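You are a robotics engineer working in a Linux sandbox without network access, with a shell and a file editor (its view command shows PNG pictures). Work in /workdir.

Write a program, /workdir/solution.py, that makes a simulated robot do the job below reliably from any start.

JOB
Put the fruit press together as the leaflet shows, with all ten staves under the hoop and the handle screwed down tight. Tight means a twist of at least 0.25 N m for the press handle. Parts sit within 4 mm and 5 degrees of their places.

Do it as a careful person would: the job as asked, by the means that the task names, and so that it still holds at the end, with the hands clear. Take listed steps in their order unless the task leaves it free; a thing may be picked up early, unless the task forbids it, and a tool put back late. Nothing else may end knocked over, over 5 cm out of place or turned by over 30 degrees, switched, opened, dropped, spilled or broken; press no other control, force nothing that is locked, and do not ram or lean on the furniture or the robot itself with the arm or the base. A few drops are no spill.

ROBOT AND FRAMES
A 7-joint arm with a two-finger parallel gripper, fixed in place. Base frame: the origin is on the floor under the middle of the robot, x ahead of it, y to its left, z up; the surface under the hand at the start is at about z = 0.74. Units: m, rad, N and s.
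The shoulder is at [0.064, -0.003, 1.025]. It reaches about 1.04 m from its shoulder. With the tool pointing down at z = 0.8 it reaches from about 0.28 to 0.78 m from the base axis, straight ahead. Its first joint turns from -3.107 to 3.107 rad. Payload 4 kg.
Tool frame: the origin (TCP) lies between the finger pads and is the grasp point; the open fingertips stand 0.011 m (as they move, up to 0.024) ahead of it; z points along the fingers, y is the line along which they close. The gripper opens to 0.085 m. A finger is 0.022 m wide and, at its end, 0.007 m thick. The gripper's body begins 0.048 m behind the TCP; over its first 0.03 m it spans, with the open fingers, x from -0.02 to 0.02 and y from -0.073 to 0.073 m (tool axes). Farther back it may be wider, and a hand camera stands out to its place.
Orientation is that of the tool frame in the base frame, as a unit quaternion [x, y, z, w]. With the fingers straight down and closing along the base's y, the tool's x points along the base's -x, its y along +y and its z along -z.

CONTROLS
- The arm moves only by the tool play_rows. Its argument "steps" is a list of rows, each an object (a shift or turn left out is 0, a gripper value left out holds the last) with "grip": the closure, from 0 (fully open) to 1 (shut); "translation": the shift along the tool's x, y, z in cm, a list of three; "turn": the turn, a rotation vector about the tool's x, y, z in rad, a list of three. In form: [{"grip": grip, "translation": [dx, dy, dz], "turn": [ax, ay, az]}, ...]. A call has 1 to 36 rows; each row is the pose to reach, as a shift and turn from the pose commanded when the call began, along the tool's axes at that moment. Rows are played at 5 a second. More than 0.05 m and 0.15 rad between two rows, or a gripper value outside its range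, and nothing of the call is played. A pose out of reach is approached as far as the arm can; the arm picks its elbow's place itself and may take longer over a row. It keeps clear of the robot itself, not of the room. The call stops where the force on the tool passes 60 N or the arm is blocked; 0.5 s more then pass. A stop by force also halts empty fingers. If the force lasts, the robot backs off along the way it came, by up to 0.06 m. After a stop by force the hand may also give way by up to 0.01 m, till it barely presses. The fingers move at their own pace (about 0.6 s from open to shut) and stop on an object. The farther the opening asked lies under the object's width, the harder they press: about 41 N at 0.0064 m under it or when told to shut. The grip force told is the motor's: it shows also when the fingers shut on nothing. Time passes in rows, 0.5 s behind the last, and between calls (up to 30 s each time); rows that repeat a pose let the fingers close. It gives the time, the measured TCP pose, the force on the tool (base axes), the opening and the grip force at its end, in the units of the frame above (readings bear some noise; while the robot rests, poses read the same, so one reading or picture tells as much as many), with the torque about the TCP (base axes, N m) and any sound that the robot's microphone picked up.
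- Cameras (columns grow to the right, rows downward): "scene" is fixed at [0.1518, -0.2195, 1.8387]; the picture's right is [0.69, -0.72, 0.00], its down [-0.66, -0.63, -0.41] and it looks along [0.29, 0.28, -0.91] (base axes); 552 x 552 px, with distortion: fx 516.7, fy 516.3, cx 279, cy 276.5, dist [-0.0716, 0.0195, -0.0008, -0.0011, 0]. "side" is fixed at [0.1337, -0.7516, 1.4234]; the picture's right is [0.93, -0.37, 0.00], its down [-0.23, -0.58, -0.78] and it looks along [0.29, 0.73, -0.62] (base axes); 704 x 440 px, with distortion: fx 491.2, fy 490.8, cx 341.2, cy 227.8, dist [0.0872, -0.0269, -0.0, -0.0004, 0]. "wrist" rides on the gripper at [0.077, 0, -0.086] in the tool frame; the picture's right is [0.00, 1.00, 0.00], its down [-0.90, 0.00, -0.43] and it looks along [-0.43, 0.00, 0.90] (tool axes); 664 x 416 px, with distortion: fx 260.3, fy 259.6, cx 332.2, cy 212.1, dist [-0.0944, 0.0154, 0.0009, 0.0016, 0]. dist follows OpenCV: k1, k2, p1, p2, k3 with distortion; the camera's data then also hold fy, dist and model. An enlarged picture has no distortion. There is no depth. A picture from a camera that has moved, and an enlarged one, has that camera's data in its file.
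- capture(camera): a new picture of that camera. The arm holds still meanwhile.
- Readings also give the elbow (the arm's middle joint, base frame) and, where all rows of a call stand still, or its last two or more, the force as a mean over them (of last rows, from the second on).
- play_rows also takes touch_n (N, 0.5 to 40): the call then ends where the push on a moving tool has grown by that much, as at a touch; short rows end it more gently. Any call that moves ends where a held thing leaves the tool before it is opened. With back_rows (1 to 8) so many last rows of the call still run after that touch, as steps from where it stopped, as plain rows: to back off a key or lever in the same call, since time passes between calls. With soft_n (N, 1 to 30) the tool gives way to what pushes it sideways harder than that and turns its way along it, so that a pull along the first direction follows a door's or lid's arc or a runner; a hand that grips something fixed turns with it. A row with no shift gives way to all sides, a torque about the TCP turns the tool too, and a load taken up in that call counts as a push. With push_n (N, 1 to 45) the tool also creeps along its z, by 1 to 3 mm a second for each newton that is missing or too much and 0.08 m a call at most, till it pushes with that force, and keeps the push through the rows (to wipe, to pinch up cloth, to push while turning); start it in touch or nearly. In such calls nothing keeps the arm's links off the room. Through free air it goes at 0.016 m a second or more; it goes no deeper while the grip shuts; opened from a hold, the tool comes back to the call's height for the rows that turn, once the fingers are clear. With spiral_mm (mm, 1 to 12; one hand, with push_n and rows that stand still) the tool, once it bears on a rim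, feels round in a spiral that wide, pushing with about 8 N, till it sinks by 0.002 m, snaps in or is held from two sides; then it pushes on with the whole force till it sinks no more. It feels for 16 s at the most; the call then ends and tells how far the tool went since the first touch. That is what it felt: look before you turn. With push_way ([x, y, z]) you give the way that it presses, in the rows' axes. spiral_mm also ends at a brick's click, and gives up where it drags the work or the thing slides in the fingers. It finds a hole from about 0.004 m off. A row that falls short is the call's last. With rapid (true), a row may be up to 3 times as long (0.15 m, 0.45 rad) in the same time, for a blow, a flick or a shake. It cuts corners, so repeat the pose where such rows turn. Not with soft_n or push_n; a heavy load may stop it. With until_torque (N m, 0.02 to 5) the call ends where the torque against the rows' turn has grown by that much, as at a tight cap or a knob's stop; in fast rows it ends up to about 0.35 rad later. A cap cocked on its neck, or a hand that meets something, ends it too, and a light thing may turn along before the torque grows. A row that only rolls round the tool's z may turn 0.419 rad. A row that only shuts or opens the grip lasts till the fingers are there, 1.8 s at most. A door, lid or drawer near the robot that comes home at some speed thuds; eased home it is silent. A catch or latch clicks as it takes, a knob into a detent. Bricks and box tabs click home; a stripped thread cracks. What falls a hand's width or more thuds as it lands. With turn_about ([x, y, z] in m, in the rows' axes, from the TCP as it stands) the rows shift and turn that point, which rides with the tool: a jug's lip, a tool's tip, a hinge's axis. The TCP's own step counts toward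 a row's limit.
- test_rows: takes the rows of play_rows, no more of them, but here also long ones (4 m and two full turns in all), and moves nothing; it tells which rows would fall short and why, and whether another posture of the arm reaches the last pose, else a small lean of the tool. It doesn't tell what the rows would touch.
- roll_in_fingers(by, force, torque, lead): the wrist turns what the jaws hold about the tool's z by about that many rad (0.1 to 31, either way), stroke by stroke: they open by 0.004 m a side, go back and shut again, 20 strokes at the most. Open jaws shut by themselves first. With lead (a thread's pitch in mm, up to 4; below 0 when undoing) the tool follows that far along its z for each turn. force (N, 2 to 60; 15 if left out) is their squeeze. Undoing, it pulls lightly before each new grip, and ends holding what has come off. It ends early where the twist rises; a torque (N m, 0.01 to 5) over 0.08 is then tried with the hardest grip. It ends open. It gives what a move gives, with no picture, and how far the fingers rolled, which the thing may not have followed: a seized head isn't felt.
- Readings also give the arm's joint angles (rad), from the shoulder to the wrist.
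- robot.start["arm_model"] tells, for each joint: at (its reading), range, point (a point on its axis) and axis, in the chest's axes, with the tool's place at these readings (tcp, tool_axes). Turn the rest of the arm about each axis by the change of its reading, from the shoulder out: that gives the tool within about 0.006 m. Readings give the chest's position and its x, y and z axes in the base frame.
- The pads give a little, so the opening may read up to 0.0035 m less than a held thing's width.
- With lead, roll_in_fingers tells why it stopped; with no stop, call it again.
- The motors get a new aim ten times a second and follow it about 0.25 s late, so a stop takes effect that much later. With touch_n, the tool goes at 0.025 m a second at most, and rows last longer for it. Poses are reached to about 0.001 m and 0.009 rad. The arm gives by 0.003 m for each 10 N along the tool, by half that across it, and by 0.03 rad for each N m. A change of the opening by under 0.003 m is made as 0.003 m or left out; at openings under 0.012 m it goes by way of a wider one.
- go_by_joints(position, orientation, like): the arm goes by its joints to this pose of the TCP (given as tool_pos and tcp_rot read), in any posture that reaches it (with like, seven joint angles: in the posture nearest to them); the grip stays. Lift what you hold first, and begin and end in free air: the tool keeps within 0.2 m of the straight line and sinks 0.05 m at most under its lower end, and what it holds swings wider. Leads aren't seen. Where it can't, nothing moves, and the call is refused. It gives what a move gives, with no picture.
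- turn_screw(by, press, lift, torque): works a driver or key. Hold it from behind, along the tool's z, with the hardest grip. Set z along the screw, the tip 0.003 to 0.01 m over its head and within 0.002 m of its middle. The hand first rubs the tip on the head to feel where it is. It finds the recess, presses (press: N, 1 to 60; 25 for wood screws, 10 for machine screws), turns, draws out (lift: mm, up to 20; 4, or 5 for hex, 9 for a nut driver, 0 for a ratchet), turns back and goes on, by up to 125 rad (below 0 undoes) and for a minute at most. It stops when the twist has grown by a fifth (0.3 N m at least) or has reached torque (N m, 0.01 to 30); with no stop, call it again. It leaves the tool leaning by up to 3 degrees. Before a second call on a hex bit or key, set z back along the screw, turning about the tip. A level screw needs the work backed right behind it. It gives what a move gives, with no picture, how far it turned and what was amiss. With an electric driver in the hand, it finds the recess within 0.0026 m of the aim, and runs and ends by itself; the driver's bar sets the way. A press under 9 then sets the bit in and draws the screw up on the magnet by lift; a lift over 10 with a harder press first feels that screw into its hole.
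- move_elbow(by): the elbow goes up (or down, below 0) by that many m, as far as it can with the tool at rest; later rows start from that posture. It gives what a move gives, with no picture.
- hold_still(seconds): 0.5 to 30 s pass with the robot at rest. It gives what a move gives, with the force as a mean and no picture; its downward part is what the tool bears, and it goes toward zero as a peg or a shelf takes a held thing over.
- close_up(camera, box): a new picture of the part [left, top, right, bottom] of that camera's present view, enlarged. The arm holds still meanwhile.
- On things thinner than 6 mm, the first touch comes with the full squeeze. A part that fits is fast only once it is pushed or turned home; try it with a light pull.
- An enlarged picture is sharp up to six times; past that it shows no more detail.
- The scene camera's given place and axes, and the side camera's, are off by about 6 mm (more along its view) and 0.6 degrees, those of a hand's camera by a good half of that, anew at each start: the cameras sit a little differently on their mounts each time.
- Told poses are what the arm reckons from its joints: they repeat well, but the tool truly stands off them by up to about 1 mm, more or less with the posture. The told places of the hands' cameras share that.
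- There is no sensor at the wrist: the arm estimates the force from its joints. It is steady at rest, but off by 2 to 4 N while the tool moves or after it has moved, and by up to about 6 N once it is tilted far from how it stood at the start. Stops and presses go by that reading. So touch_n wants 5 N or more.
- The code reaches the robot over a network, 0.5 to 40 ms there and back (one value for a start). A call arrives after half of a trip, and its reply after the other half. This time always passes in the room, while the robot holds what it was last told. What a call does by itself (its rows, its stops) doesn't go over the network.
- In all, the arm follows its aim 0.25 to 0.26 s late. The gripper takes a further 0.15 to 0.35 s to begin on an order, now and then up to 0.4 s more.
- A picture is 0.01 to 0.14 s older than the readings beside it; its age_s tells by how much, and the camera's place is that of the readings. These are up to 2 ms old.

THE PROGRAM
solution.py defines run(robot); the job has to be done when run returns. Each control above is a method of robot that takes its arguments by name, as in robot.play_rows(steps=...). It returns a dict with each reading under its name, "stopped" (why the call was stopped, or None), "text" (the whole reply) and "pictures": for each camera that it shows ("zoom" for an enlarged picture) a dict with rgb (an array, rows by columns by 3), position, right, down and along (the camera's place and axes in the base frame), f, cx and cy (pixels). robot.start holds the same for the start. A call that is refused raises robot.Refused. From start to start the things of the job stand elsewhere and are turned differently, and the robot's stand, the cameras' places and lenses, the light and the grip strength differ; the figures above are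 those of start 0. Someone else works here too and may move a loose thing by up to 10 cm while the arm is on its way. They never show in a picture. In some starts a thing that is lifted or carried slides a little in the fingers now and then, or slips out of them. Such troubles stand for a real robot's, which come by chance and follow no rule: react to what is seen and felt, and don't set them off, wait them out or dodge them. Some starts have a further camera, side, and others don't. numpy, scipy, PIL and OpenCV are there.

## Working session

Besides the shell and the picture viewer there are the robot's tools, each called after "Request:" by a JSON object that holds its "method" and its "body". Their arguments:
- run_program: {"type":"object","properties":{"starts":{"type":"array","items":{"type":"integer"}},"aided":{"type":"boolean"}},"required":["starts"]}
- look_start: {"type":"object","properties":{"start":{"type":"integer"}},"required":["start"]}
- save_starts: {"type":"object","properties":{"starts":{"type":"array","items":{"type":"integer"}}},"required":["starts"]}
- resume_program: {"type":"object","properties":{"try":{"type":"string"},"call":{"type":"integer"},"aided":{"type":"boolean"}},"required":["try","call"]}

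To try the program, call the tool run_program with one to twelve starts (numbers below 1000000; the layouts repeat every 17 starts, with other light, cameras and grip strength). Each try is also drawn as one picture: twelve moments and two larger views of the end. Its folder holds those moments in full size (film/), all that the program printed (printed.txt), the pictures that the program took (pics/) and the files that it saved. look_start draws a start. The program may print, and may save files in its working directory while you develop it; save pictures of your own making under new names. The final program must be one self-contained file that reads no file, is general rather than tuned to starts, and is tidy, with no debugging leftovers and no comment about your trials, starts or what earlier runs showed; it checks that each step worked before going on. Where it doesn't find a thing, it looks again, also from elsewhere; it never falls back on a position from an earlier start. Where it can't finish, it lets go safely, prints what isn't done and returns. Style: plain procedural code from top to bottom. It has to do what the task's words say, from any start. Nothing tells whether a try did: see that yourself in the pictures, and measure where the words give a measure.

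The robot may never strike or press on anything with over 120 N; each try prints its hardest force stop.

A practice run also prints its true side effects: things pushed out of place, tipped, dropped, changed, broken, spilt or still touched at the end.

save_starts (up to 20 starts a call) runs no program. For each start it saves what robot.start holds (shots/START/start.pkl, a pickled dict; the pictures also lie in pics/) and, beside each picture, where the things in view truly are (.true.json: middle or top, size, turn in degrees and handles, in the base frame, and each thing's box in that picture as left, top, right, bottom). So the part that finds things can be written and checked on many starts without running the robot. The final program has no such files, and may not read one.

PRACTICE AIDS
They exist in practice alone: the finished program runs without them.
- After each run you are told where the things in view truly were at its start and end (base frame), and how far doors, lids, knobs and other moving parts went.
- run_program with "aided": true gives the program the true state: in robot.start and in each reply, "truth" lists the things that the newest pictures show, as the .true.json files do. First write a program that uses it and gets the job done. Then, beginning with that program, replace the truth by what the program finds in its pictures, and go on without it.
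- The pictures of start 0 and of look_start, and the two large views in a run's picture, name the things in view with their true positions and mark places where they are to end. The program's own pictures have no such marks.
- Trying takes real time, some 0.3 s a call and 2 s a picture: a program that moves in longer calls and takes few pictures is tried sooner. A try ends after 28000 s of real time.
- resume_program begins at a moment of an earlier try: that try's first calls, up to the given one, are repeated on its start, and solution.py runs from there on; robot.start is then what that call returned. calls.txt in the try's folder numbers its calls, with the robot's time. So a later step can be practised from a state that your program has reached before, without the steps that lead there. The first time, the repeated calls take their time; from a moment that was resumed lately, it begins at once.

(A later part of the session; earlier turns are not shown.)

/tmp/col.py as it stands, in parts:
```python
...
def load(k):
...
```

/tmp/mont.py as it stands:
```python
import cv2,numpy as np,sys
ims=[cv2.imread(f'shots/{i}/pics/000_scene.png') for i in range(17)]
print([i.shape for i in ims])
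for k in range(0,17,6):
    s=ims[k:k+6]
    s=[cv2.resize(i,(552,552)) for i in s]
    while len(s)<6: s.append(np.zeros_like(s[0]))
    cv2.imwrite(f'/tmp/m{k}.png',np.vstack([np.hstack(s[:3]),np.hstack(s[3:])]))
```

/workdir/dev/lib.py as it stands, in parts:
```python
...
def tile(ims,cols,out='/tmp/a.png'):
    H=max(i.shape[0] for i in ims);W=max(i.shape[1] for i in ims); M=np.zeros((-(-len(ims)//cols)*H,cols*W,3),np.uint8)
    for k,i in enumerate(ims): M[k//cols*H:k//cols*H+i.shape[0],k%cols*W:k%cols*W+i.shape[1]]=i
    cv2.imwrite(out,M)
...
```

Request:
{"method": "run_program", "body": {"starts": [28,29,30,31,32,33,34,35,36,37,38,39]}}

```text
start 28: the program ran to its end; ended at 815 s after 467 calls; force stops 0; side effects: none; picture: runs/015_start28/film.png
truly, at the start (base frame, m): oak stave middle [0.525, -0.045, 0.787], turned -82.0 degrees; oak stave middle [0.604, 0.362, 0.787], turned -173.0 degrees; oak stave middle [0.39, 0.285, 0.787], turned -19.0 degrees; oak stave middle [0.57, 0.321, 0.787], turned 100.0 degrees; oak stave middle [0.412, 0.337, 0.787], turned -120.0 degrees; oak stave middle [0.368, -0.038, 0.787], turned -101.0 degrees; oak stave middle [0.703, -0.055, 0.787], turned -31.0 degrees; oak stave middle [0.444, -0.135, 0.787], turned 102.0 degrees; oak stave middle [0.463, 0.048, 0.787], turned -180.0 degrees; oak stave middle [0.779, -0.084, 0.787], turned -177.0 degrees; drain plate middle [0.557, -0.402, 0.749], turned -142.0 degrees; pressing disc middle [0.598, -0.554, 0.754], turned 0.0 degrees; pressure block middle [0.62, 0.441, 0.752], turned 109.0 degrees; pressure block middle [0.353, 0.193, 0.752], turned -22.0 degrees; basket hoop middle [0.875, -0.239, 0.749], turned 33.0 degrees; thrust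 collar middle [0.73, -0.388, 0.746], turned -19.0 degrees
truly, at the end (base frame, m): oak stave middle [0.534, -0.252, 0.831], turned -126.0 degrees; oak stave middle [0.611, -0.253, 0.83], turned 126.0 degrees; oak stave middle [0.51, -0.18, 0.83], turned -18.0 degrees; oak stave middle [0.533, -0.147, 0.83], turned 126.0 degrees; oak stave middle [0.611, -0.147, 0.83], turned -126.0 degrees; oak stave middle [0.572, -0.134, 0.83], turned -90.0 degrees; oak stave middle [0.572, -0.266, 0.83], turned -90.0 degrees; oak stave middle [0.51, -0.22, 0.83], turned 18.0 degrees; oak stave middle [0.635, -0.179, 0.83], turned -161.0 degrees; oak stave middle [0.635, -0.221, 0.83], turned 162.0 degrees; drain plate middle [0.573, -0.199, 0.808], turned -141.0 degrees; pressing disc middle [0.572, -0.2, 0.831], turned 0.0 degrees; pressure block middle [0.572, -0.2, 0.881], turned 65.0 degrees; pressure block middle [0.572, -0.2, 0.857], turned -70.0 degrees; basket hoop middle [0.572, -0.199, 0.873], turned 34.0 degrees; thrust collar middle [0.571, -0.2, 0.899], turned -16.0 degrees
Setback: the fingers met something on the way to the handle.
The press is put together and its handle is tight.
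real 2611 cpu 95

start 29: the program ran to its end; ended at 984 s after 612 calls; force stops 0; side effects: none; picture: runs/015_start29/film.png
truly, at the start (base frame, m): oak stave middle [0.443, 0.398, 0.787], turned -124.0 degrees; oak stave middle [0.412, 0.292, 0.787], turned -32.0 degrees; oak stave middle [0.499, 0.103, 0.787], turned -22.0 degrees; oak stave middle [0.377, 0.196, 0.787], turned -97.0 degrees; oak stave middle [0.493, 0.169, 0.787], turned 12.0 degrees; oak stave middle [0.316, 0.027, 0.787], turned 132.0 degrees; oak stave middle [0.671, 0.365, 0.787], turned -152.0 degrees; oak stave middle [0.761, 0.158, 0.787], turned 65.0 degrees; oak stave middle [0.48, 0.478, 0.787], turned 98.0 degrees; oak stave middle [0.416, 0.157, 0.787], turned -106.0 degrees; drain plate middle [0.493, -0.297, 0.749], turned 58.0 degrees; pressing disc middle [0.725, -0.311, 0.754], turned -176.0 degrees; pressure block middle [0.346, 0.436, 0.752], turned 39.0 degrees; pressure block middle [0.652, 0.458, 0.752], turned 93.0 degrees; basket hoop middle [0.84, -0.109, 0.749], turned -138.0 degrees; thrust collar middle [0.463, -0.41, 0.746], turned 79.0 degrees
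truly, at the end (base frame, m): oak stave middle [0.611, -0.046, 0.83], turned -126.0 degrees; oak stave middle [0.533, -0.046, 0.83], turned -54.0 degrees; oak stave middle [0.572, -0.166, 0.83], turned -90.0 degrees; oak stave middle [0.509, -0.12, 0.83], turned -162.0 degrees; oak stave middle [0.634, -0.079, 0.83], turned 18.0 degrees; oak stave middle [0.51, -0.079, 0.83], turned 162.0 degrees; oak stave middle [0.611, -0.153, 0.83], turned 126.0 degrees; oak stave middle [0.706, 0.183, 0.756], turned 67.0 degrees; oak stave middle [0.572, -0.034, 0.83], turned 90.0 degrees; oak stave middle [0.533, -0.153, 0.83], turned -126.0 degrees; drain plate middle [0.572, -0.099, 0.808], turned 59.0 degrees; pressing disc middle [0.573, -0.1, 0.831], turned -176.0 degrees; pressure block middle [0.572, -0.1, 0.857], turned 11.0 degrees; pressure block middle [0.572, -0.1, 0.881], turned 34.0 degrees; basket hoop middle [0.84, -0.109, 0.749], turned -138.0 degrees; thrust collar middle [0.463, -0.41, 0.746], turned 79.0 degrees
Setback: the stave has slipped from the grip.
Setback: no stave is to be seen where the hand can get at it.
Setback: no stave is to be seen where the hand can get at it.
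Setback: no stave is to be seen where the hand can get at it.
Setback: no stave is to be seen where the hand can get at it.
Setback: no stave is to be seen where the hand can get at it.
Setback: no stave is to be seen where the hand can get at it.
Setback: no stave is to be seen where the hand can get at it.
Setback: no stave is to be seen where the hand can get at it.
Not done: fit stave, fit hoop, fit collar, fit handle, tighten handle
real 2283 cpu 204

start 30: the program ran to its end; ended at 918 s after 568 calls; force stops 0; side effects: none; picture: runs/015_start30/film.png
truly, at the start (base frame, m): oak stave middle [0.76, -0.088, 0.787], turned 135.0 degrees; oak stave middle [0.352, 0.22, 0.787], turned -153.0 degrees; oak stave middle [0.561, -0.124, 0.787], turned -9.0 degrees; oak stave middle [0.717, 0.287, 0.787], turned 158.0 degrees; oak stave middle [0.724, 0.021, 0.787], turned -18.0 degrees; oak stave middle [0.671, 0.096, 0.787], turned -88.0 degrees; oak stave middle [0.588, 0.251, 0.787], turned -98.0 degrees; oak stave middle [0.31, -0.083, 0.787], turned 6.0 degrees; oak stave middle [0.782, 0.097, 0.787], turned -152.0 degrees; oak stave middle [0.766, -0.135, 0.787], turned -111.0 degrees; drain plate middle [0.384, -0.515, 0.749], turned -53.0 degrees; pressing disc middle [0.728, -0.552, 0.754], turned -5.0 degrees; pressure block middle [0.457, 0.087, 0.752], turned -162.0 degrees; pressure block middle [0.617, 0.356, 0.752], turned 124.0 degrees; basket hoop middle [0.896, -0.343, 0.749], turned 146.0 degrees; thrust collar middle [0.362, -0.279, 0.746], turned 14.0 degrees
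truly, at the end (base frame, m): oak stave middle [0.572, -0.366, 0.83], turned 90.0 degrees; oak stave middle [0.611, -0.247, 0.83], turned -126.0 degrees; oak stave middle [0.509, -0.28, 0.83], turned -18.0 degrees; oak stave middle [0.707, 0.03, 0.746], turned 120.0 degrees; oak stave middle [0.534, -0.247, 0.83], turned -54.0 degrees; oak stave middle [0.533, -0.354, 0.83], turned -126.0 degrees; oak stave middle [0.572, -0.234, 0.83], turned -90.0 degrees; oak stave middle [0.509, -0.32, 0.83], turned 18.0 degrees; oak stave middle [0.635, -0.28, 0.83], turned -162.0 degrees; oak stave middle [0.611, -0.354, 0.83], turned -54.0 degrees; drain plate middle [0.573, -0.301, 0.808], turned -53.0 degrees; pressing disc middle [0.572, -0.301, 0.831], turned -5.0 degrees; pressure block middle [0.572, -0.3, 0.857], turned 154.0 degrees; pressure block middle [0.572, -0.3, 0.881], turned 70.0 degrees; basket hoop middle [0.896, -0.343, 0.749], turned 146.0 degrees; thrust collar middle [0.362, -0.279, 0.746], turned 14.0 degrees
Setback: the stave has slipped from the grip.
Setback: no stave is to be seen where the hand can get at it.
Setback: no stave is to be seen where the hand can get at it.
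Setback: no stave is to be seen where the hand can get at it.
Setback: no stave is to be seen where the hand can get at it.
Setback: no stave is to be seen where the hand can get at it.
Setback: no stave is to be seen where the hand can get at it.
Setback: no stave is to be seen where the hand can get at it.
Not done: fit stave, fit hoop, fit collar, fit handle, tighten handle
real 2157 cpu 187

start 31: the program ran to its end; ended at 681 s after 399 calls; force stops 0; side effects: none; picture: runs/015_start31/film.png
truly, at the start (base frame, m): oak stave middle [0.55, 0.119, 0.787], turned -72.0 degrees; oak stave middle [0.715, 0.187, 0.787], turned -134.0 degrees; oak stave middle [0.737, -0.001, 0.787], turned 117.0 degrees; oak stave middle [0.421, 0.142, 0.787], turned 151.0 degrees; oak stave middle [0.486, 0.026, 0.787], turned -111.0 degrees; oak stave middle [0.422, -0.008, 0.787], turned 124.0 degrees; oak stave middle [0.776, -0.106, 0.787], turned -38.0 degrees; oak stave middle [0.572, 0.059, 0.787], turned 11.0 degrees; oak stave middle [0.729, -0.069, 0.787], turned 161.0 degrees; oak stave middle [0.703, 0.104, 0.787], turned -65.0 degrees; drain plate middle [0.49, -0.353, 0.749], turned 113.0 degrees; pressing disc middle [0.655, -0.284, 0.754], turned -1.0 degrees; pressure block middle [0.461, 0.265, 0.752], turned -78.0 degrees; pressure block middle [0.71, 0.346, 0.752], turned 80.0 degrees; basket hoop middle [0.931, -0.115, 0.749], turned -75.0 degrees; thrust collar middle [0.709, -0.454, 0.746], turned 153.0 degrees
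truly, at the end (base frame, m): oak stave middle [0.572, -0.166, 0.83], turned -90.0 degrees; oak stave middle [0.509, -0.12, 0.83], turned -162.0 degrees; oak stave middle [0.533, -0.047, 0.83], turned 126.0 degrees; oak stave middle [0.51, -0.08, 0.83], turned 162.0 degrees; oak stave middle [0.534, -0.153, 0.83], turned -126.0 degrees; oak stave middle [0.611, -0.153, 0.83], turned 126.0 degrees; oak stave middle [0.634, -0.08, 0.83], turned 18.0 degrees; oak stave middle [0.61, -0.047, 0.83], turned 54.0 degrees; oak stave middle [0.634, -0.12, 0.83], turned 162.0 degrees; oak stave middle [0.572, -0.034, 0.83], turned -90.0 degrees; drain plate middle [0.572, -0.1, 0.808], turned 113.0 degrees; pressing disc middle [0.572, -0.1, 0.831], turned 0.0 degrees; pressure block middle [0.572, -0.1, 0.857], turned -94.0 degrees; pressure block middle [0.572, -0.1, 0.881], turned 51.0 degrees; basket hoop middle [0.572, -0.1, 0.873], turned -103.0 degrees; thrust collar middle [0.572, -0.1, 0.899], turned 169.0 degrees
The press is put together and its handle is tight.
real 2282 cpu 98

start 32: the program ran to its end; ended at 723 s after 417 calls; force stops 0; side effects: none; picture: runs/015_start32/film.png
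truly, at the start (base frame, m): oak stave middle [0.608, 0.085, 0.787], turned -161.0 degrees; oak stave middle [0.438, 0.332, 0.787], turned -162.0 degrees; oak stave middle [0.386, 0.33, 0.787], turned 8.0 degrees; oak stave middle [0.394, 0.112, 0.787], turned -116.0 degrees; oak stave middle [0.479, 0.141, 0.787], turned -156.0 degrees; oak stave middle [0.741, 0.082, 0.787], turned 141.0 degrees; oak stave middle [0.724, 0.528, 0.787], turned 109.0 degrees; oak stave middle [0.649, 0.402, 0.787], turned -122.0 degrees; oak stave middle [0.341, 0.22, 0.787], turned -65.0 degrees; oak stave middle [0.425, 0.014, 0.787], turned -147.0 degrees; drain plate middle [0.413, -0.332, 0.749], turned 80.0 degrees; pressing disc middle [0.566, -0.305, 0.754], turned -87.0 degrees; pressure block middle [0.547, 0.523, 0.752], turned 66.0 degrees; pressure block middle [0.538, 0.44, 0.752], turned 104.0 degrees; basket hoop middle [0.856, -0.164, 0.749], turned 12.0 degrees; thrust collar middle [0.745, -0.346, 0.746], turned 149.0 degrees
truly, at the end (base frame, m): oak stave middle [0.51, -0.08, 0.83], turned 162.0 degrees; oak stave middle [0.611, -0.153, 0.83], turned 126.0 degrees; oak stave middle [0.635, -0.121, 0.83], turned -19.0 degrees; oak stave middle [0.533, -0.153, 0.83], turned -126.0 degrees; oak stave middle [0.611, -0.046, 0.83], turned -126.0 degrees; oak stave middle [0.534, -0.047, 0.83], turned 126.0 degrees; oak stave middle [0.635, -0.08, 0.83], turned 18.0 degrees; oak stave middle [0.572, -0.166, 0.83], turned -90.0 degrees; oak stave middle [0.572, -0.034, 0.83], turned -90.0 degrees; oak stave middle [0.51, -0.12, 0.83], turned -162.0 degrees; drain plate middle [0.573, -0.1, 0.808], turned 80.0 degrees; pressing disc middle [0.572, -0.1,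 0.831], turned -71.0 degrees; pressure block middle [0.571, -0.1, 0.857], turned 21.0 degrees; pressure block middle [0.573, -0.1, 0.881], turned 59.0 degrees; basket hoop middle [0.572, -0.1, 0.872], turned 27.0 degrees; thrust collar middle [0.572, -0.099, 0.899], turned 165.0 degrees
The press is put together and its handle is tight.
real 2477 cpu 92

start 33: the program ran to its end; ended at 698 s after 401 calls; force stops 0; side effects: none; picture: runs/015_start33/film.png
truly, at the start (base frame, m): oak stave middle [0.434, 0.155, 0.787], turned 149.0 degrees; oak stave middle [0.549, -0.05, 0.787], turned -45.0 degrees; oak stave middle [0.68, 0.227, 0.787], turned 62.0 degrees; oak stave middle [0.765, 0.173, 0.787], turned -112.0 degrees; oak stave middle [0.395, 0.031, 0.787], turned -84.0 degrees; oak stave middle [0.639, -0.022, 0.787], turned -125.0 degrees; oak stave middle [0.633, 0.354, 0.787], turned 120.0 degrees; oak stave middle [0.677, 0.037, 0.787], turned -85.0 degrees; oak stave middle [0.472, 0.063, 0.787], turned 53.0 degrees; oak stave middle [0.529, 0.397, 0.787], turned 167.0 degrees; drain plate middle [0.391, -0.293, 0.749], turned 93.0 degrees; pressing disc middle [0.762, -0.459, 0.754], turned -126.0 degrees; pressure block middle [0.75, 0.271, 0.752], turned 113.0 degrees; pressure block middle [0.345, 0.173, 0.752], turned -19.0 degrees; basket hoop middle [0.867, -0.182, 0.749], turned -176.0 degrees; thrust collar middle [0.486, -0.522, 0.746], turned 123.0 degrees
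truly, at the end (base frame, m): oak stave middle [0.611, -0.254, 0.83], turned 126.0 degrees; oak stave middle [0.634, -0.221, 0.83], turned -18.0 degrees; oak stave middle [0.572, -0.266, 0.83], turned 90.0 degrees; oak stave middle [0.634, -0.18, 0.83], turned -162.0 degrees; oak stave middle [0.533, -0.253, 0.83], turned -126.0 degrees; oak stave middle [0.509, -0.22, 0.83], turned -162.0 degrees; oak stave middle [0.534, -0.147, 0.83], turned 126.0 degrees; oak stave middle [0.572, -0.134, 0.83], turned -90.0 degrees; oak stave middle [0.611, -0.147, 0.83], turned 54.0 degrees; oak stave middle [0.509, -0.179, 0.83], turned 162.0 degrees; drain plate middle [0.572, -0.201, 0.808], turned 92.0 degrees; pressing disc middle [0.571, -0.2, 0.831], turned -141.0 degrees; pressure block middle [0.572, -0.2, 0.881], turned 98.0 degrees; pressure block middle [0.571, -0.2, 0.857], turned -69.0 degrees; basket hoop middle [0.572, -0.2, 0.872], turned 169.0 degrees; thrust collar middle [0.572, -0.2, 0.899], turned 135.0 degrees
The press is put together and its handle is tight.
real 2411 cpu 88

start 34: the program ran to its end; ended at 710 s after 431 calls; force stops 0; side effects: none; picture: runs/015_start34/film.png
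truly, at the start (base frame, m): oak stave middle [0.476, 0.119, 0.787], turned -102.0 degrees; oak stave middle [0.594, 0.093, 0.787], turned 155.0 degrees; oak stave middle [0.658, 0.478, 0.787], turned -50.0 degrees; oak stave middle [0.498, 0.077, 0.787], turned 139.0 degrees; oak stave middle [0.321, 0.097, 0.787], turned -152.0 degrees; oak stave middle [0.343, -0.013, 0.787], turned -26.0 degrees; oak stave middle [0.423, 0.108, 0.787], turned -145.0 degrees; oak stave middle [0.678, 0.128, 0.787], turned 52.0 degrees; oak stave middle [0.356, 0.048, 0.787], turned 109.0 degrees; oak stave middle [0.403, 0.221, 0.787], turned 113.0 degrees; drain plate middle [0.462, -0.344, 0.749], turned 169.0 degrees; pressing disc middle [0.691, -0.235, 0.754], turned -68.0 degrees; pressure block middle [0.27, 0.364, 0.752], turned 20.0 degrees; pressure block middle [0.683, 0.224, 0.752], turned 164.0 degrees; basket hoop middle [0.756, -0.049, 0.749], turned 9.0 degrees; thrust collar middle [0.318, -0.085, 0.746], turned -91.0 degrees
truly, at the end (base frame, m): oak stave middle [0.561, 0.004, 0.83], turned -126.0 degrees; oak stave middle [0.483, 0.002, 0.831], turned 126.0 degrees; oak stave middle [0.561, -0.104, 0.83], turned -54.0 degrees; oak stave middle [0.584, -0.071, 0.83], turned 162.0 degrees; oak stave middle [0.459, -0.07, 0.83], turned -162.0 degrees; oak stave middle [0.459, -0.03, 0.83], turned -18.0 degrees; oak stave middle [0.585, -0.029, 0.83], turned -162.0 degrees; oak stave middle [0.483, -0.103, 0.83], turned 54.0 degrees; oak stave middle [0.522, -0.115, 0.831], turned 90.0 degrees; oak stave middle [0.522, 0.016, 0.83], turned 90.0 degrees; drain plate middle [0.522, -0.05, 0.808], turned 169.0 degrees; pressing disc middle [0.521, -0.05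, 0.831], turned -66.0 degrees; pressure block middle [0.522, -0.049, 0.881], turned -39.0 degrees; pressure block middle [0.522, -0.05, 0.857], turned 133.0 degrees; basket hoop middle [0.523, -0.05, 0.873], turned 10.0 degrees; thrust collar middle [0.522, -0.049, 0.899], turned -90.0 degrees
Setback: the handle has slipped from the grip.
The press is put together and its handle is tight.
real 2417 cpu 105

start 35: the program ran to its end; ended at 698 s after 404 calls; force stops 0; side effects: none; picture: runs/015_start35/film.png
truly, at the start (base frame, m): oak stave middle [0.313, 0.121, 0.787], turned 23.0 degrees; oak stave middle [0.342, 0.01, 0.787], turned -72.0 degrees; oak stave middle [0.709, 0.109, 0.787], turned 144.0 degrees; oak stave middle [0.534, 0.508, 0.787], turned -100.0 degrees; oak stave middle [0.597, 0.499, 0.787], turned -158.0 degrees; oak stave middle [0.639, 0.229, 0.787], turned 173.0 degrees; oak stave middle [0.639, 0.377, 0.787], turned -176.0 degrees; oak stave middle [0.714, 0.306, 0.787], turned 110.0 degrees; oak stave middle [0.348, 0.069, 0.787], turned 65.0 degrees; oak stave middle [0.322, 0.349, 0.787], turned -30.0 degrees; drain plate middle [0.43, -0.338, 0.749], turned -107.0 degrees; pressing disc middle [0.697, -0.338, 0.754], turned -151.0 degrees; pressure block middle [0.522, 0.429, 0.752], turned 67.0 degrees; pressure block middle [0.714, 0.435, 0.752], turned 70.0 degrees; basket hoop middle [0.779, -0.102, 0.749], turned -100.0 degrees; thrust collar middle [0.475, -0.453, 0.746], turned -116.0 degrees
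truly, at the end (base frame, m): oak stave middle [0.459, -0.12, 0.83], turned 18.0 degrees; oak stave middle [0.522, -0.034, 0.83], turned -90.0 degrees; oak stave middle [0.459, -0.08, 0.83], turned 162.0 degrees; oak stave middle [0.522, -0.166, 0.83], turned -90.0 degrees; oak stave middle [0.585, -0.08, 0.83], turned -162.0 degrees; oak stave middle [0.56, -0.153, 0.83], turned 126.0 degrees; oak stave middle [0.584, -0.12, 0.83], turned 162.0 degrees; oak stave middle [0.56, -0.047, 0.83], turned 54.0 degrees; oak stave middle [0.483, -0.153, 0.83], turned 53.0 degrees; oak stave middle [0.483, -0.047, 0.83], turned -54.0 degrees; drain plate middle [0.522, -0.1, 0.808], turned -106.0 degrees; pressing disc middle [0.522, -0.1, 0.831], turned -166.0 degrees; pressure block middle [0.522, -0.1, 0.857], turned 110.0 degrees; pressure block middle [0.523, -0.101, 0.881], turned 55.0 degrees; basket hoop middle [0.522, -0.101, 0.872], turned -84.0 degrees; thrust collar middle [0.523, -0.1, 0.899], turned -90.0 degrees
The press is put together and its handle is tight.
real 2510 cpu 90

start 36: the program ran to its end; ended at 783 s after 474 calls; force stops 0; side effects: none; picture: runs/015_start36/film.png
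truly, at the start (base frame, m): oak stave middle [0.539, -0.022, 0.787], turned 40.0 degrees; oak stave middle [0.683, 0.079, 0.787], turned 2.0 degrees; oak stave middle [0.446, 0.267, 0.787], turned -55.0 degrees; oak stave middle [0.734, 0.401, 0.787], turned -84.0 degrees; oak stave middle [0.402, -0.131, 0.787], turned 120.0 degrees; oak stave middle [0.512, 0.037, 0.787], turned 133.0 degrees; oak stave middle [0.481, -0.022, 0.787], turned -31.0 degrees; oak stave middle [0.356, 0.051, 0.787], turned -175.0 degrees; oak stave middle [0.484, 0.408, 0.787], turned 35.0 degrees; oak stave middle [0.678, 0.284, 0.787], turned -165.0 degrees; drain plate middle [0.405, -0.403, 0.749], turned 103.0 degrees; pressing disc middle [0.672, -0.421, 0.754], turned 21.0 degrees; pressure block middle [0.624, 0.415, 0.752], turned -18.0 degrees; pressure block middle [0.405, 0.367, 0.752], turned -54.0 degrees; basket hoop middle [0.835, -0.206, 0.749], turned -157.0 degrees; thrust collar middle [0.556, -0.335, 0.746], turned 86.0 degrees
truly, at the end (base frame, m): oak stave middle [0.533, -0.204, 0.83], turned 54.0 degrees; oak stave middle [0.611, -0.204, 0.83], turned -54.0 degrees; oak stave middle [0.572, -0.084, 0.83], turned -90.0 degrees; oak stave middle [0.635, -0.171, 0.83], turned -18.0 degrees; oak stave middle [0.572, -0.216, 0.83], turned 90.0 degrees; oak stave middle [0.533, -0.096, 0.83], turned 126.0 degrees; oak stave middle [0.509, -0.13, 0.83], turned -18.0 degrees; oak stave middle [0.635, -0.129, 0.83], turned -162.0 degrees; oak stave middle [0.611, -0.097, 0.83], turned 54.0 degrees; oak stave middle [0.51, -0.17, 0.83], turned -162.0 degrees; drain plate middle [0.572, -0.15, 0.808], turned 103.0 degrees; pressing disc middle [0.572, -0.15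, 0.831], turned 6.0 degrees; pressure block middle [0.572, -0.15, 0.857], turned -64.0 degrees; pressure block middle [0.572, -0.15, 0.881], turned -53.0 degrees; basket hoop middle [0.572, -0.15, 0.872], turned -158.0 degrees; thrust collar middle [0.572, -0.151, 0.899], turned 98.0 degrees
Setback: the handle is not where it was seen.
Setback: the handle has slipped from the grip.
The press is put together and its handle is tight.
real 2575 cpu 105

start 37: the program ran to its end; ended at 815 s after 484 calls; force stops 0; side effects: none; picture: runs/015_start37/film.png
truly, at the start (base frame, m): oak stave middle [0.378, 0.191, 0.787], turned 127.0 degrees; oak stave middle [0.527, 0.098, 0.787], turned -164.0 degrees; oak stave middle [0.667, 0.081, 0.787], turned -10.0 degrees; oak stave middle [0.368, 0.307, 0.787], turned 24.0 degrees; oak stave middle [0.682, 0.401, 0.787], turned -17.0 degrees; oak stave middle [0.738, 0.098, 0.787], turned -91.0 degrees; oak stave middle [0.56, 0.051, 0.787], turned 118.0 degrees; oak stave middle [0.344, 0.42, 0.787], turned -180.0 degrees; oak stave middle [0.516, 0.474, 0.787], turned 157.0 degrees; oak stave middle [0.656, 0.335, 0.787], turned 3.0 degrees; drain plate middle [0.515, -0.299, 0.749], turned 166.0 degrees; pressing disc middle [0.482, -0.451, 0.754], turned 87.0 degrees; pressure block middle [0.654, 0.498, 0.752], turned -8.0 degrees; pressure block middle [0.529, 0.547, 0.752], turned 36.0 degrees; basket hoop middle [0.817, -0.203, 0.749], turned -80.0 degrees; thrust collar middle [0.686, -0.326, 0.746], turned -88.0 degrees
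truly, at the end (base frame, m): oak stave middle [0.534, -0.046, 0.83], turned 126.0 degrees; oak stave middle [0.51, -0.121, 0.83], turned -162.0 degrees; oak stave middle [0.611, -0.153, 0.83], turned -54.0 degrees; oak stave middle [0.611, -0.047, 0.83], turned 54.0 degrees; oak stave middle [0.635, -0.08, 0.83], turned 18.0 degrees; oak stave middle [0.572, -0.035, 0.831], turned -90.0 degrees; oak stave middle [0.572, -0.165, 0.83], turned 90.0 degrees; oak stave middle [0.509, -0.08, 0.83], turned 162.0 degrees; oak stave middle [0.533, -0.153, 0.83], turned 54.0 degrees; oak stave middle [0.635, -0.12, 0.83], turned -18.0 degrees; drain plate middle [0.572, -0.099, 0.808], turned 178.0 degrees; pressing disc middle [0.572, -0.101, 0.831], turned 114.0 degrees; pressure block middle [0.572, -0.1, 0.857], turned -78.0 degrees; pressure block middle [0.573, -0.1, 0.881], turned -10.0 degrees; basket hoop middle [0.573, -0.099, 0.873], turned -139.0 degrees; thrust collar middle [0.572, -0.1, 0.899], turned -68.0 degrees
Setback: the drain plate has slipped from the grip.
Setback: the stave has slipped from the grip.
The press is put together and its handle is tight.
real 2558 cpu 144

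start 38: the program ran to its end; ended at 858 s after 521 calls; force stops 0; side effects: none; picture: runs/015_start38/film.png
truly, at the start (base frame, m): oak stave middle [0.412, 0.114, 0.787], turned -6.0 degrees; oak stave middle [0.717, 0.417, 0.787], turned 43.0 degrees; oak stave middle [0.446, 0.249, 0.787], turned -87.0 degrees; oak stave middle [0.418, 0.432, 0.787], turned -45.0 degrees; oak stave middle [0.578, 0.476, 0.787], turned -36.0 degrees; oak stave middle [0.637, 0.091, 0.787], turned -159.0 degrees; oak stave middle [0.404, 0.229, 0.787], turned 10.0 degrees; oak stave middle [0.732, 0.049, 0.787], turned -126.0 degrees; oak stave middle [0.37, 0.417, 0.787], turned 25.0 degrees; oak stave middle [0.571, 0.105, 0.787], turned -41.0 degrees; drain plate middle [0.388, -0.274, 0.749], turned 7.0 degrees; pressing disc middle [0.739, -0.249, 0.754], turned -119.0 degrees; pressure block middle [0.704, 0.316, 0.752], turned -50.0 degrees; pressure block middle [0.53, 0.547, 0.752], turned -83.0 degrees; basket hoop middle [0.867, -0.046, 0.749], turned 75.0 degrees; thrust collar middle [0.527, -0.414, 0.746], turned 177.0 degrees
truly, at the end (base frame, m): oak stave middle [0.611, -0.104, 0.83], turned -54.0 degrees; oak stave middle [0.354, 0.449, 0.746], turned 130.0 degrees; oak stave middle [0.572, 0.016, 0.83], turned -90.0 degrees; oak stave middle [0.533, 0.003, 0.83], turned -54.0 degrees; oak stave middle [0.51, -0.029, 0.83], turned -18.0 degrees; oak stave middle [0.509, -0.07, 0.83], turned -162.0 degrees; oak stave middle [0.635, -0.071, 0.83], turned -18.0 degrees; oak stave middle [0.533, -0.103, 0.83], turned -126.0 degrees; oak stave middle [0.611, 0.004, 0.83], turned 54.0 degrees; oak stave middle [0.572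, -0.116, 0.83], turned -90.0 degrees; drain plate middle [0.572, -0.05, 0.808], turned 7.0 degrees; pressing disc middle [0.572, -0.05, 0.831], turned -133.0 degrees; pressure block middle [0.572, -0.05, 0.857], turned -64.0 degrees; pressure block middle [0.573, -0.05, 0.881], turned -81.0 degrees; basket hoop middle [0.867, -0.046, 0.749], turned 75.0 degrees; thrust collar middle [0.527, -0.414, 0.746], turned 177.0 degrees
Setback: the stave has slipped from the grip.
Setback: no stave is to be seen where the hand can get at it.
Setback: no stave is to be seen where the hand can get at it.
Setback: no stave is to be seen where the hand can get at it.
Setback: no stave is to be seen where the hand can get at it.
Setback: no stave is to be seen where the hand can get at it.
Setback: no stave is to be seen where the hand can get at it.
Not done: fit stave, fit hoop, fit collar, fit handle, tighten handle
real 2124 cpu 168

start 39: the program ran to its end; ended at 762 s after 460 calls; force stops 0; side effects: none; picture: runs/015_start39/film.png
truly, at the start (base frame, m): oak stave middle [0.609, 0.405, 0.787], turned -55.0 degrees; oak stave middle [0.343, 0.005, 0.787], turned -45.0 degrees; oak stave middle [0.416, 0.377, 0.787], turned 75.0 degrees; oak stave middle [0.712, 0.421, 0.787], turned 20.0 degrees; oak stave middle [0.636, 0.041, 0.787], turned -118.0 degrees; oak stave middle [0.663, 0.216, 0.787], turned -135.0 degrees; oak stave middle [0.65, 0.09, 0.787], turned 121.0 degrees; oak stave middle [0.529, 0.056, 0.787], turned -15.0 degrees; oak stave middle [0.584, 0.482, 0.787], turned 5.0 degrees; oak stave middle [0.338, 0.394, 0.787], turned -5.0 degrees; drain plate middle [0.518, -0.3, 0.749], turned 19.0 degrees; pressing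 disc middle [0.735, -0.3, 0.754], turned 135.0 degrees; pressure block middle [0.528, 0.448, 0.752], turned 15.0 degrees; pressure block middle [0.643, 0.305, 0.752], turned 108.0 degrees; basket hoop middle [0.802, -0.073, 0.749], turned -3.0 degrees; thrust collar middle [0.619, -0.474, 0.746], turned 149.0 degrees
truly, at the end (base frame, m): oak stave middle [0.522, -0.034, 0.83], turned -90.0 degrees; oak stave middle [0.561, -0.153, 0.83], turned -55.0 degrees; oak stave middle [0.522, -0.166, 0.83], turned 90.0 degrees; oak stave middle [0.585, -0.08, 0.83], turned 18.0 degrees; oak stave middle [0.484, -0.153, 0.83], turned -126.0 degrees; oak stave middle [0.46, -0.12, 0.83], turned -162.0 degrees; oak stave middle [0.484, -0.047, 0.83], turned 125.0 degrees; oak stave middle [0.585, -0.12, 0.83], turned -18.0 degrees; oak stave middle [0.56, -0.047, 0.831], turned -126.0 degrees; oak stave middle [0.459, -0.079, 0.83], turned -18.0 degrees; drain plate middle [0.522, -0.1, 0.808], turned 18.0 degrees; pressing disc middle [0.522, -0.101, 0.831], turned 119.0 degrees; pressure block middle [0.522, -0.1, 0.881], turned -15.0 degrees; pressure block middle [0.522, -0.1, 0.857], turned 124.0 degrees; basket hoop middle [0.522, -0.101, 0.873], turned 27.0 degrees; thrust collar middle [0.522, -0.1, 0.899], turned 167.0 degrees
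Setback: the handle is not where it was seen.
The press is put together and its handle is tight.
real 2467 cpu 96
```

```bash
cd /workdir; for s in 28 29 30 34 36 37 38 39; do echo "== $s"; grep -n -B7 -A1 TROUBLE runs/015_start$s/dbg.txt | grep -v "no stave is" | head -24 | tr -s ' ' | cut -c1-170; done
```

```text
== 28
180-379 660.5 twist [-0.0015 -0.001 0.2003] -3.0655682877147106 [-0.06, 0.43, -0.08] [-2.8, -0.2, 4.6] 0.032 None
181-382 663.0 handle 167.0 0.081 0.83
182-387 678.2 twist [-0.0017 -0.001 0.1996] -3.0655586149539817 [0.02, 0.39, -0.03] [-3.0, -2.9, 4.2] 0.032 None
183-390 680.7 handle 165.5 0.087 0.82
184-395 696.3 twist [-0.0015 -0.0012 0.1976] -3.063556199023102 [0.06, 0.17, -0.05] [-1.3, -0.9, 6.1] 0.032 None
185-398 698.8 handle 166.2 1.399 0.79
186- [call 401 stopped: stopped in row 6: the force on the tool changed by as much as was asked; the commanded pose now lies on the row's line, as far along as the tool g
187:401 709.1 TROUBLE the fingers met something on the way to the handle [ 0.5728 -0.1996 0.9516] 0.0464 None
188-430 735.8 world saved
== 29
115-238 403.1 over [ 0.4669 -0.3138 20.6233] [ 0.0055 -0.0017 0. ]
116-239 406.1 down [-0.3955 -0.614 1.1206] [ 0.0006 0.0018 -0.0012] [-0.6, 1.6, 3.2]
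117-242 408.1 is_at stave 0.92 1.8
118-242 408.1 plan stave press 0.29 lean 0.1 0.1 gap 0.0 width 0.012
119-245 412.7 pick stave [0.7614 0.1583 0.7403] [-0.3631 0.1395 0. ] 0.99
120-247 416.2 grip 0.012 22.5 [-0.1539 0.1802 -0.2256] [-0.8, 2.3, 1.0]
121- [call 248 stopped: stopped in row 6: the held thing left the tool; the commanded pose is now the measured one]
122:248 417.9 TROUBLE the stave has slipped from the grip [0.76 0.1592 0.8748] 0.0 None
123-277 444.4 hoop [0.76]
--
126-277 444.4 stave [0.51 0.48 0.46 0.36 0.33]
127-277 444.4 stave [0.51 0.48 0.46 0.36 0.33]
128-277 444.4 is_at stave 0.44 3.1
129-277 444.4 is_at stave 0.44 3.1
130-277 444.4 is_at stave 0.38 2.4
131-277 444.4 is_at stave 0.38 2.4
132-277 444.4 world saved
134-305 482.8 hoop [0.76]
--
159-350 577.6 grip 0.012 22.8 [ 0.633 -0.697 0.4485] [-0.6, 1.5, 1.7]
160-354 585.6 held [ 3.3347 -1.1566 -0.7456] [ 0.01 0.0018 -0.0008] [0.75 0.89 0.85 0.81]
161-357 590.6 panshift [-0.2274 0.3615 0. ] 0.9
162-358 590.6 held [-0.0507 0.1541 -0.7111] [-0.0014 0.0027 0.0004] [0.96 0.92 0.88 0.84]
163-358 590.6 over [ 0.0294 -0.1281 21.4947] [-0.0012 -0.0041 0.0022]
== 30
97-208 353.6 over [ 0.9663 -0.5535 20.6759] [ 0.0018 -0.0052 0.0026]
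98-209 356.6 down [ 0.3206 -0.8658 1.461 ] [-0.0052 -0.0008 0.0025] [-1.1, -1.7, 1.7]
99-212 358.8 is_at stave 0.94 2.0
100-212 358.8 plan stave press 0.28 lean 0.1 0.1 gap 0.0 width 0.012
101-216 365.5 pick stave [0.72 0.2887 0.7396] [-1.4104 -1.065 0. ] 1.0
102-218 369.2 grip 0.0121 40.0 [ 0.2857 0.5704 -0.7574] [-2.0, -0.9, 1.1]
103- [call 220 stopped: stopped in row 14: the held thing left the tool; the commanded pose is now the measured one]
104:220 374.2 TROUBLE the stave has slipped from the grip [0.678 0.0267 1.044 ] 0.0 thud
105-249 400.1 hoop [0.81]
--
140-292 484.1 grip 0.0121 39.8 [0.6071 0.4199 0.2426] [-1.2, -1.2, 1.2]
141-295 490.5 held [0.986 0.0285 1.8082] [-0.0006 0.0044 0.0001] [0.94 0.93 0.89 0.85]
142-298 495.3 panshift [-0.251 0.0833 0. ] 0.95
143-299 495.3 held [-0.4411 0.3181 -0.2099] [-0.0021 -0.0033 -0.0002] [0.97 0.93 0.89 0.86]
144-299 495.3 over [-0.4665 0.0695 21.2977] [ 0.0013 0.0059 -0.0005]
145-300 498.3 down [ 0.068 -0.8174 1.4006] [-0.0071 -0.0011 0.0009] [-2.3, -1.2, 2.4]
146-303 500.5 is_at stave 1.0 2.1
148-331 525.4 hoop [0.8]
149-331 525.4 handle [0.89 0.46 0.38]
150-331 525.4 collar [0.88 0.55 0.53 0.52 0.49 0.46 0.42 0.4 ]
151-331 525.4 stave [0.52 0.52 0.43 0.43 0.37 0.3 ]
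152-331 525.4 stave [0.52 0.52 0.43 0.43 0.37 0.3 ]
153-331 525.4 is_at stave 0.33 2.8
154-331 525.4 is_at stave 0.33 2.8
== 34
151-298 479.8 over [ 0.051 -0.4749 30.7548] [0.0074 0.0032 0.006 ]
152-299 483.1 down [0.3573 0.6536 4.4584] [-0.0037 -0.0013 -0.0037] [-1.2, -0.2, -0.9]
153-302 485.1 is_at collar 1.0 0.9
154-302 485.1 plan handle press 0.18 lean 0.0 0.0 gap 0.0 width 0.032
155-306 492.1 pick handle [0.6745 0.3701 0.7403] [-1.6235 -0.8946 0. ] 0.9
156-308 496.3 grip 0.0318 34.5 [ 0.426 -0.642 0.3265] [-0.8, -1.5, 0.5]
157- [call 309 stopped: stopped in row 6: the held thing left the tool; the commanded pose is now the measured one]
158:309 497.7 TROUBLE the handle has slipped from the grip [0.6733 0.3688 0.8002] 0.0 None
159-338 524.7 handle [0.89 0.47 0.45]
== 36
149-305 506.0 panshift [-0.3265 -0.108 0. ] 0.79
150-306 506.0 held [0.2195 0.1563 0.0311] [-0.0005 -0.0013 0. ] [0.96 0.92 0.9 0.86]
151-306 506.0 over [ 1.1976 -0.0376 31.511 ] [-0.0046 0.0003 -0.001 ]
152-307 509.4 down [-0.2335 -0.2082 3.2033] [ 0.0006 -0.0065 -0.001 ] [2.3, 0.4, -1.8]
153-310 511.9 is_at collar 1.0 0.7
154-310 511.9 plan handle press 0.24 lean 0.1 0.1 gap 0.0 width 0.032
155-314 518.4 pick handle [0.775 0.1001 0.7403] [-3.4551 2.6986 0. ] 0.36
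156:314 518.4 TROUBLE the handle is not where it was seen [0.774 0.0997 0.8153] 0.044 None
157-342 544.3 handle [0.83 0.36 0.29]
158-342 544.3 world saved
159-342 544.3 plan handle press 0.17 lean 0.0 0.0 gap 0.0 width 0.032
160-346 555.7 pick handle [0.7154 0.0582 0.7403] [0.04 0.1587 0. ] 0.95
161-348 559.4 grip 0.0319 32.8 [0.6455 0.1064 0.2458] [0.4, 0.7, -0.1]
162- [call 349 stopped: stopped in row 6: the held thing left the tool; the commanded pose is now the measured one]
163:349 561.6 TROUBLE the handle has slipped from the grip [0.7159 0.058 0.8035] 0.0 None
164-379 590.3 handle [0.81 0.3 0.29]
== 37
7- 40 53.2 collar [0.93 0.46 0.42 0.4 0.39 0.39 0.33]
8- 40 53.2 stave [0.93 0.92 0.92 0.9 0.9 0.9 0.89 0.89 0.84 0.83 0.51 0.5 ]
9- 40 53.2 world saved
10- 40 53.2 plan drain plate press 0.81 lean 0.5 0.5 gap 0.0 width 0.03
11- 44 90.3 pick drain plate [ 0.515 -0.2979 0.74 ] [-0.1718 -0.0644 0. ] 0.97
12- 46 93.8 grip 0.0301 36.5 [0.352 0.1533 0.3515] [0.7, -0.3, 0.5]
13- [call 48 stopped: stopped in row 10: the held thing left the tool; the commanded pose is now the measured one]
14: 48 97.9 TROUBLE the drain plate has slipped from the grip [ 0.5439 -0.2022 0.9891] 0.0 None
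15- 77 123.0 hoop [0.79]
--
92-209 370.6 over [-0.4079 0.562 20.9902] [ 0.0039 0.0002 -0.0051]
93-210 373.6 down [ 0.2216 -0.3912 1.0795] [-0.0053 -0.0041 0.005 ] [0.2, -0.9, 2.0]
94-213 375.7 is_at stave 0.98 1.9
95-213 375.7 plan stave press 0.2 lean 0.0 0.0 gap 0.0 width 0.012
96-217 383.1 pick stave [0.5259 0.1001 0.74 ] [-0.0721 -0.2251 0. ] 0.98
97-219 386.6 grip 0.0122 36.5 [ 0.294 -0.0706 0.6458] [1.9, -0.4, -0.2]
98- [call 220 stopped: stopped in row 5: the held thing left the tool; the commanded pose is now the measured one]
99:220 387.8 TROUBLE the stave has slipped from the grip [0.526 0.1006 0.8661] 0.0 None
100-250 415.8 hoop [0.79]
== 38
126-263 461.0 over [ 0.1879 -0.5877 20.9872] [0. 0.0011 0.0026]
127-264 464.1 down [0.6733 1.0967 1.884 ] [ 0.0058 -0.0008 -0.0056] [-0.3, 1.9, 1.7]
128-267 466.1 is_at stave 0.99 3.2
129-267 466.1 plan stave [0.4 0.34 0.7395] 0.38 lean 0.3 0.3 gap 0.0 width 0.032
130-271 472.3 pick stave [0.7175 0.4163 0.7395] [-1.34 -0.4939 0. ] 0.95
131-273 476.5 grip 0.032 23.1 [-0.7194 -0.6815 -1.1203] [-1.4, -0.1, -0.1]
132- [call 275 stopped: stopped in row 17: the held thing left the tool; the commanded pose is now the measured one]
133:275 482.0 TROUBLE the stave has slipped from the grip [0.3966 0.3378 1.0211] 0.0 thud
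134-304 506.0 hoop [0.71]
--
137-304 506.0 stave [0.41 0.37]
138-304 506.0 hoop [0.71]
139-308 520.4 confirm hoop [ 0.8665 -0.0466 0.749 ] [0. 0. 1.] 0.72
140-308 520.4 stave [0.41 0.37]
141-308 520.4 is_at stave 0.34 3.5
142-308 520.4 is_at stave 0.34 3.5
143-308 520.4 world saved
145-337 553.3 hoop [0.71]
--
150-346 575.6 stave [0.51 0.44 0.39]
151-346 575.6 hoop [0.71]
152-350 586.8 confirm hoop [ 0.8664 -0.0465 0.749 ] [0. 0. 1.] 0.76
153-350 586.8 stave [0.51 0.44 0.39]
154-350 586.8 is_at stave 0.36 3.7
== 39
158-325 534.0 panshift [ 0.2962 -0.1259 0. ] 0.79
159-326 534.0 held [ 0.3451 -0.0343 -0.0697] [ 0.001 -0.0013 0.0001] [1. 0.96 0.92 0.88]
160-326 534.0 over [-0.3209 -0.3558 31.2671] [ 0.0054 0.002 -0.001 ]
161-327 537.4 down [0.4473 0.3758 4.0727] [-0.0051 -0.0006 0.0005] [-2.0, 1.3, -1.9]
162-330 539.6 is_at collar 0.99 0.4
163-330 539.6 plan handle press 0.15 lean 0.0 0.0 gap 0.0 width 0.032
164-334 545.6 pick handle [0.3731 0.2266 0.7387] [-2.4064 3.9289 0. ] 0.23
165:334 545.6 TROUBLE the handle is not where it was seen [0.3724 0.2267 0.8122] 0.0441 None
166-362 570.1 handle [0.93 0.33 0.3 ]
```

View /workdir/runs/015_start31/film.png

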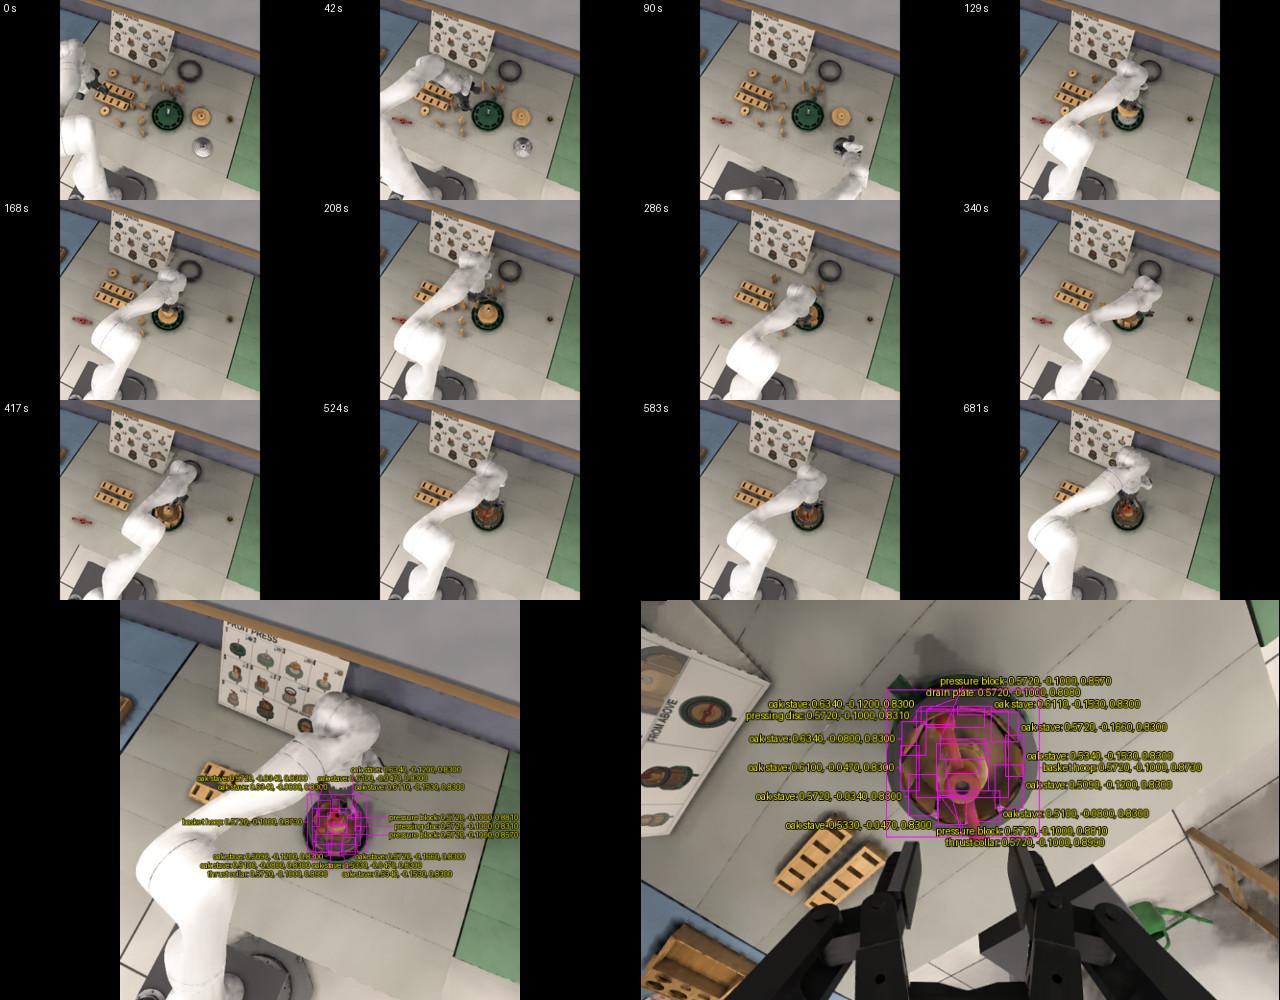

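```bash
cd /workdir && cat dev/mont.py; ls runs/015_start29/pics | sed -n 1,400p | grep png | awk -F_ '$1>=246 && $1<=280' | tr '\n' ' '; echo; sed -n 240,256p runs/015_start29/calls.txt | cut -c1-160
```

```text
import cv2,numpy as np,sys
# usage: mont.py out cols scale files...
out,cols,sc=sys.argv[1],int(sys.argv[2]),float(sys.argv[3])
ims=[cv2.imread(f) for f in sys.argv[4:]]
ims=[cv2.resize(i,None,fx=sc,fy=sc,interpolation=cv2.INTER_AREA) if sc!=1 else i for i in ims]
H=max(i.shape[0] for i in ims);W=max(i.shape[1] for i in ims)
rows=(len(ims)+cols-1)//cols
M=np.zeros((rows*H,cols*W,3),np.uint8)
for k,i in enumerate(ims):
    M[k//cols*H:k//cols*H+i.shape[0],k%cols*W:k%cols*W+i.shape[1]]=i
    cv2.putText(M,sys.argv[4+k].split('/')[-1][:14],(k%cols*W+3,k//cols*H+12),0,0.4,(0,255,255),1)
cv2.imwrite(out,M)
248_zoom.png 249_zoom.png 253_zoom.png 254_scene.png 256_zoom.png 261_zoom.png 264_zoom.png 265_zoom.png 270_zoom.png 271_scene.png 273_zoom.png 277_scene.png 278_zoom.png 
240 407.2 s play_rows
241 408.1 s play_rows
242 408.1 s close_up
243 408.4 s capture
244 412.7 s play_rows
245 412.7 s close_up
246 415.1 s play_rows
247 416.2 s play_rows
248 417.9 s play_rows
249 417.9 s capture
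250 418.0 s close_up
251 419.0 s hold_still
252 420.1 s play_rows
253 422.1 s play_rows
254 426.5 s play_rows
255 426.6 s close_up
256 426.6 s close_up
```

```bash
cd /workdir/dev && cat >> lib.py <<'EOF'
def pic_files(d):
    st,L=pickle.load(open(d+'/log.pkl','rb')); F={}
    key=lambda f:int(os.path.basename(f).split('_')[0])
    for kind,name in (('zoom','close_up'),('scene','capture')):
        fs=sorted(glob.glob(d+'/pics/*_%s.png'%kind),key=key); ns=[i+1 for i,l in enumerate(L) if l[0]==name]
        if kind=='scene': fs=fs[len(fs)-len(ns):]
        F.update(zip(ns,fs))
    return F
def lab(im,t):
    im=im.copy(); cv2.putText(im,str(t),(3,14),0,0.5,(0,255,255),1); return im
EOF
cat > /tmp/s1.py <<'EOF'
exec(open('/workdir/dev/lib.py').read())
ims=[]
for s,c in ((29,249),(30,221),(38,276),(37,49)):
    d=f'/workdir/runs/015_start{s}'; F=pic_files(d)
    sc=[n for n in F if 'scene' in F[n]]
    prev=max(n for n in sc if n<c)
    for n in (prev,c):
        ims.append(lab(cv2.imread(F[n])[60:480],f'{s}:{n}'))
    ims.append(lab(cv2.imread(F[c+1]),f'{s}:{c+1}'))
tile(ims,3)
EOF
python3 /tmp/s1.py
```

```text
(no output)
```

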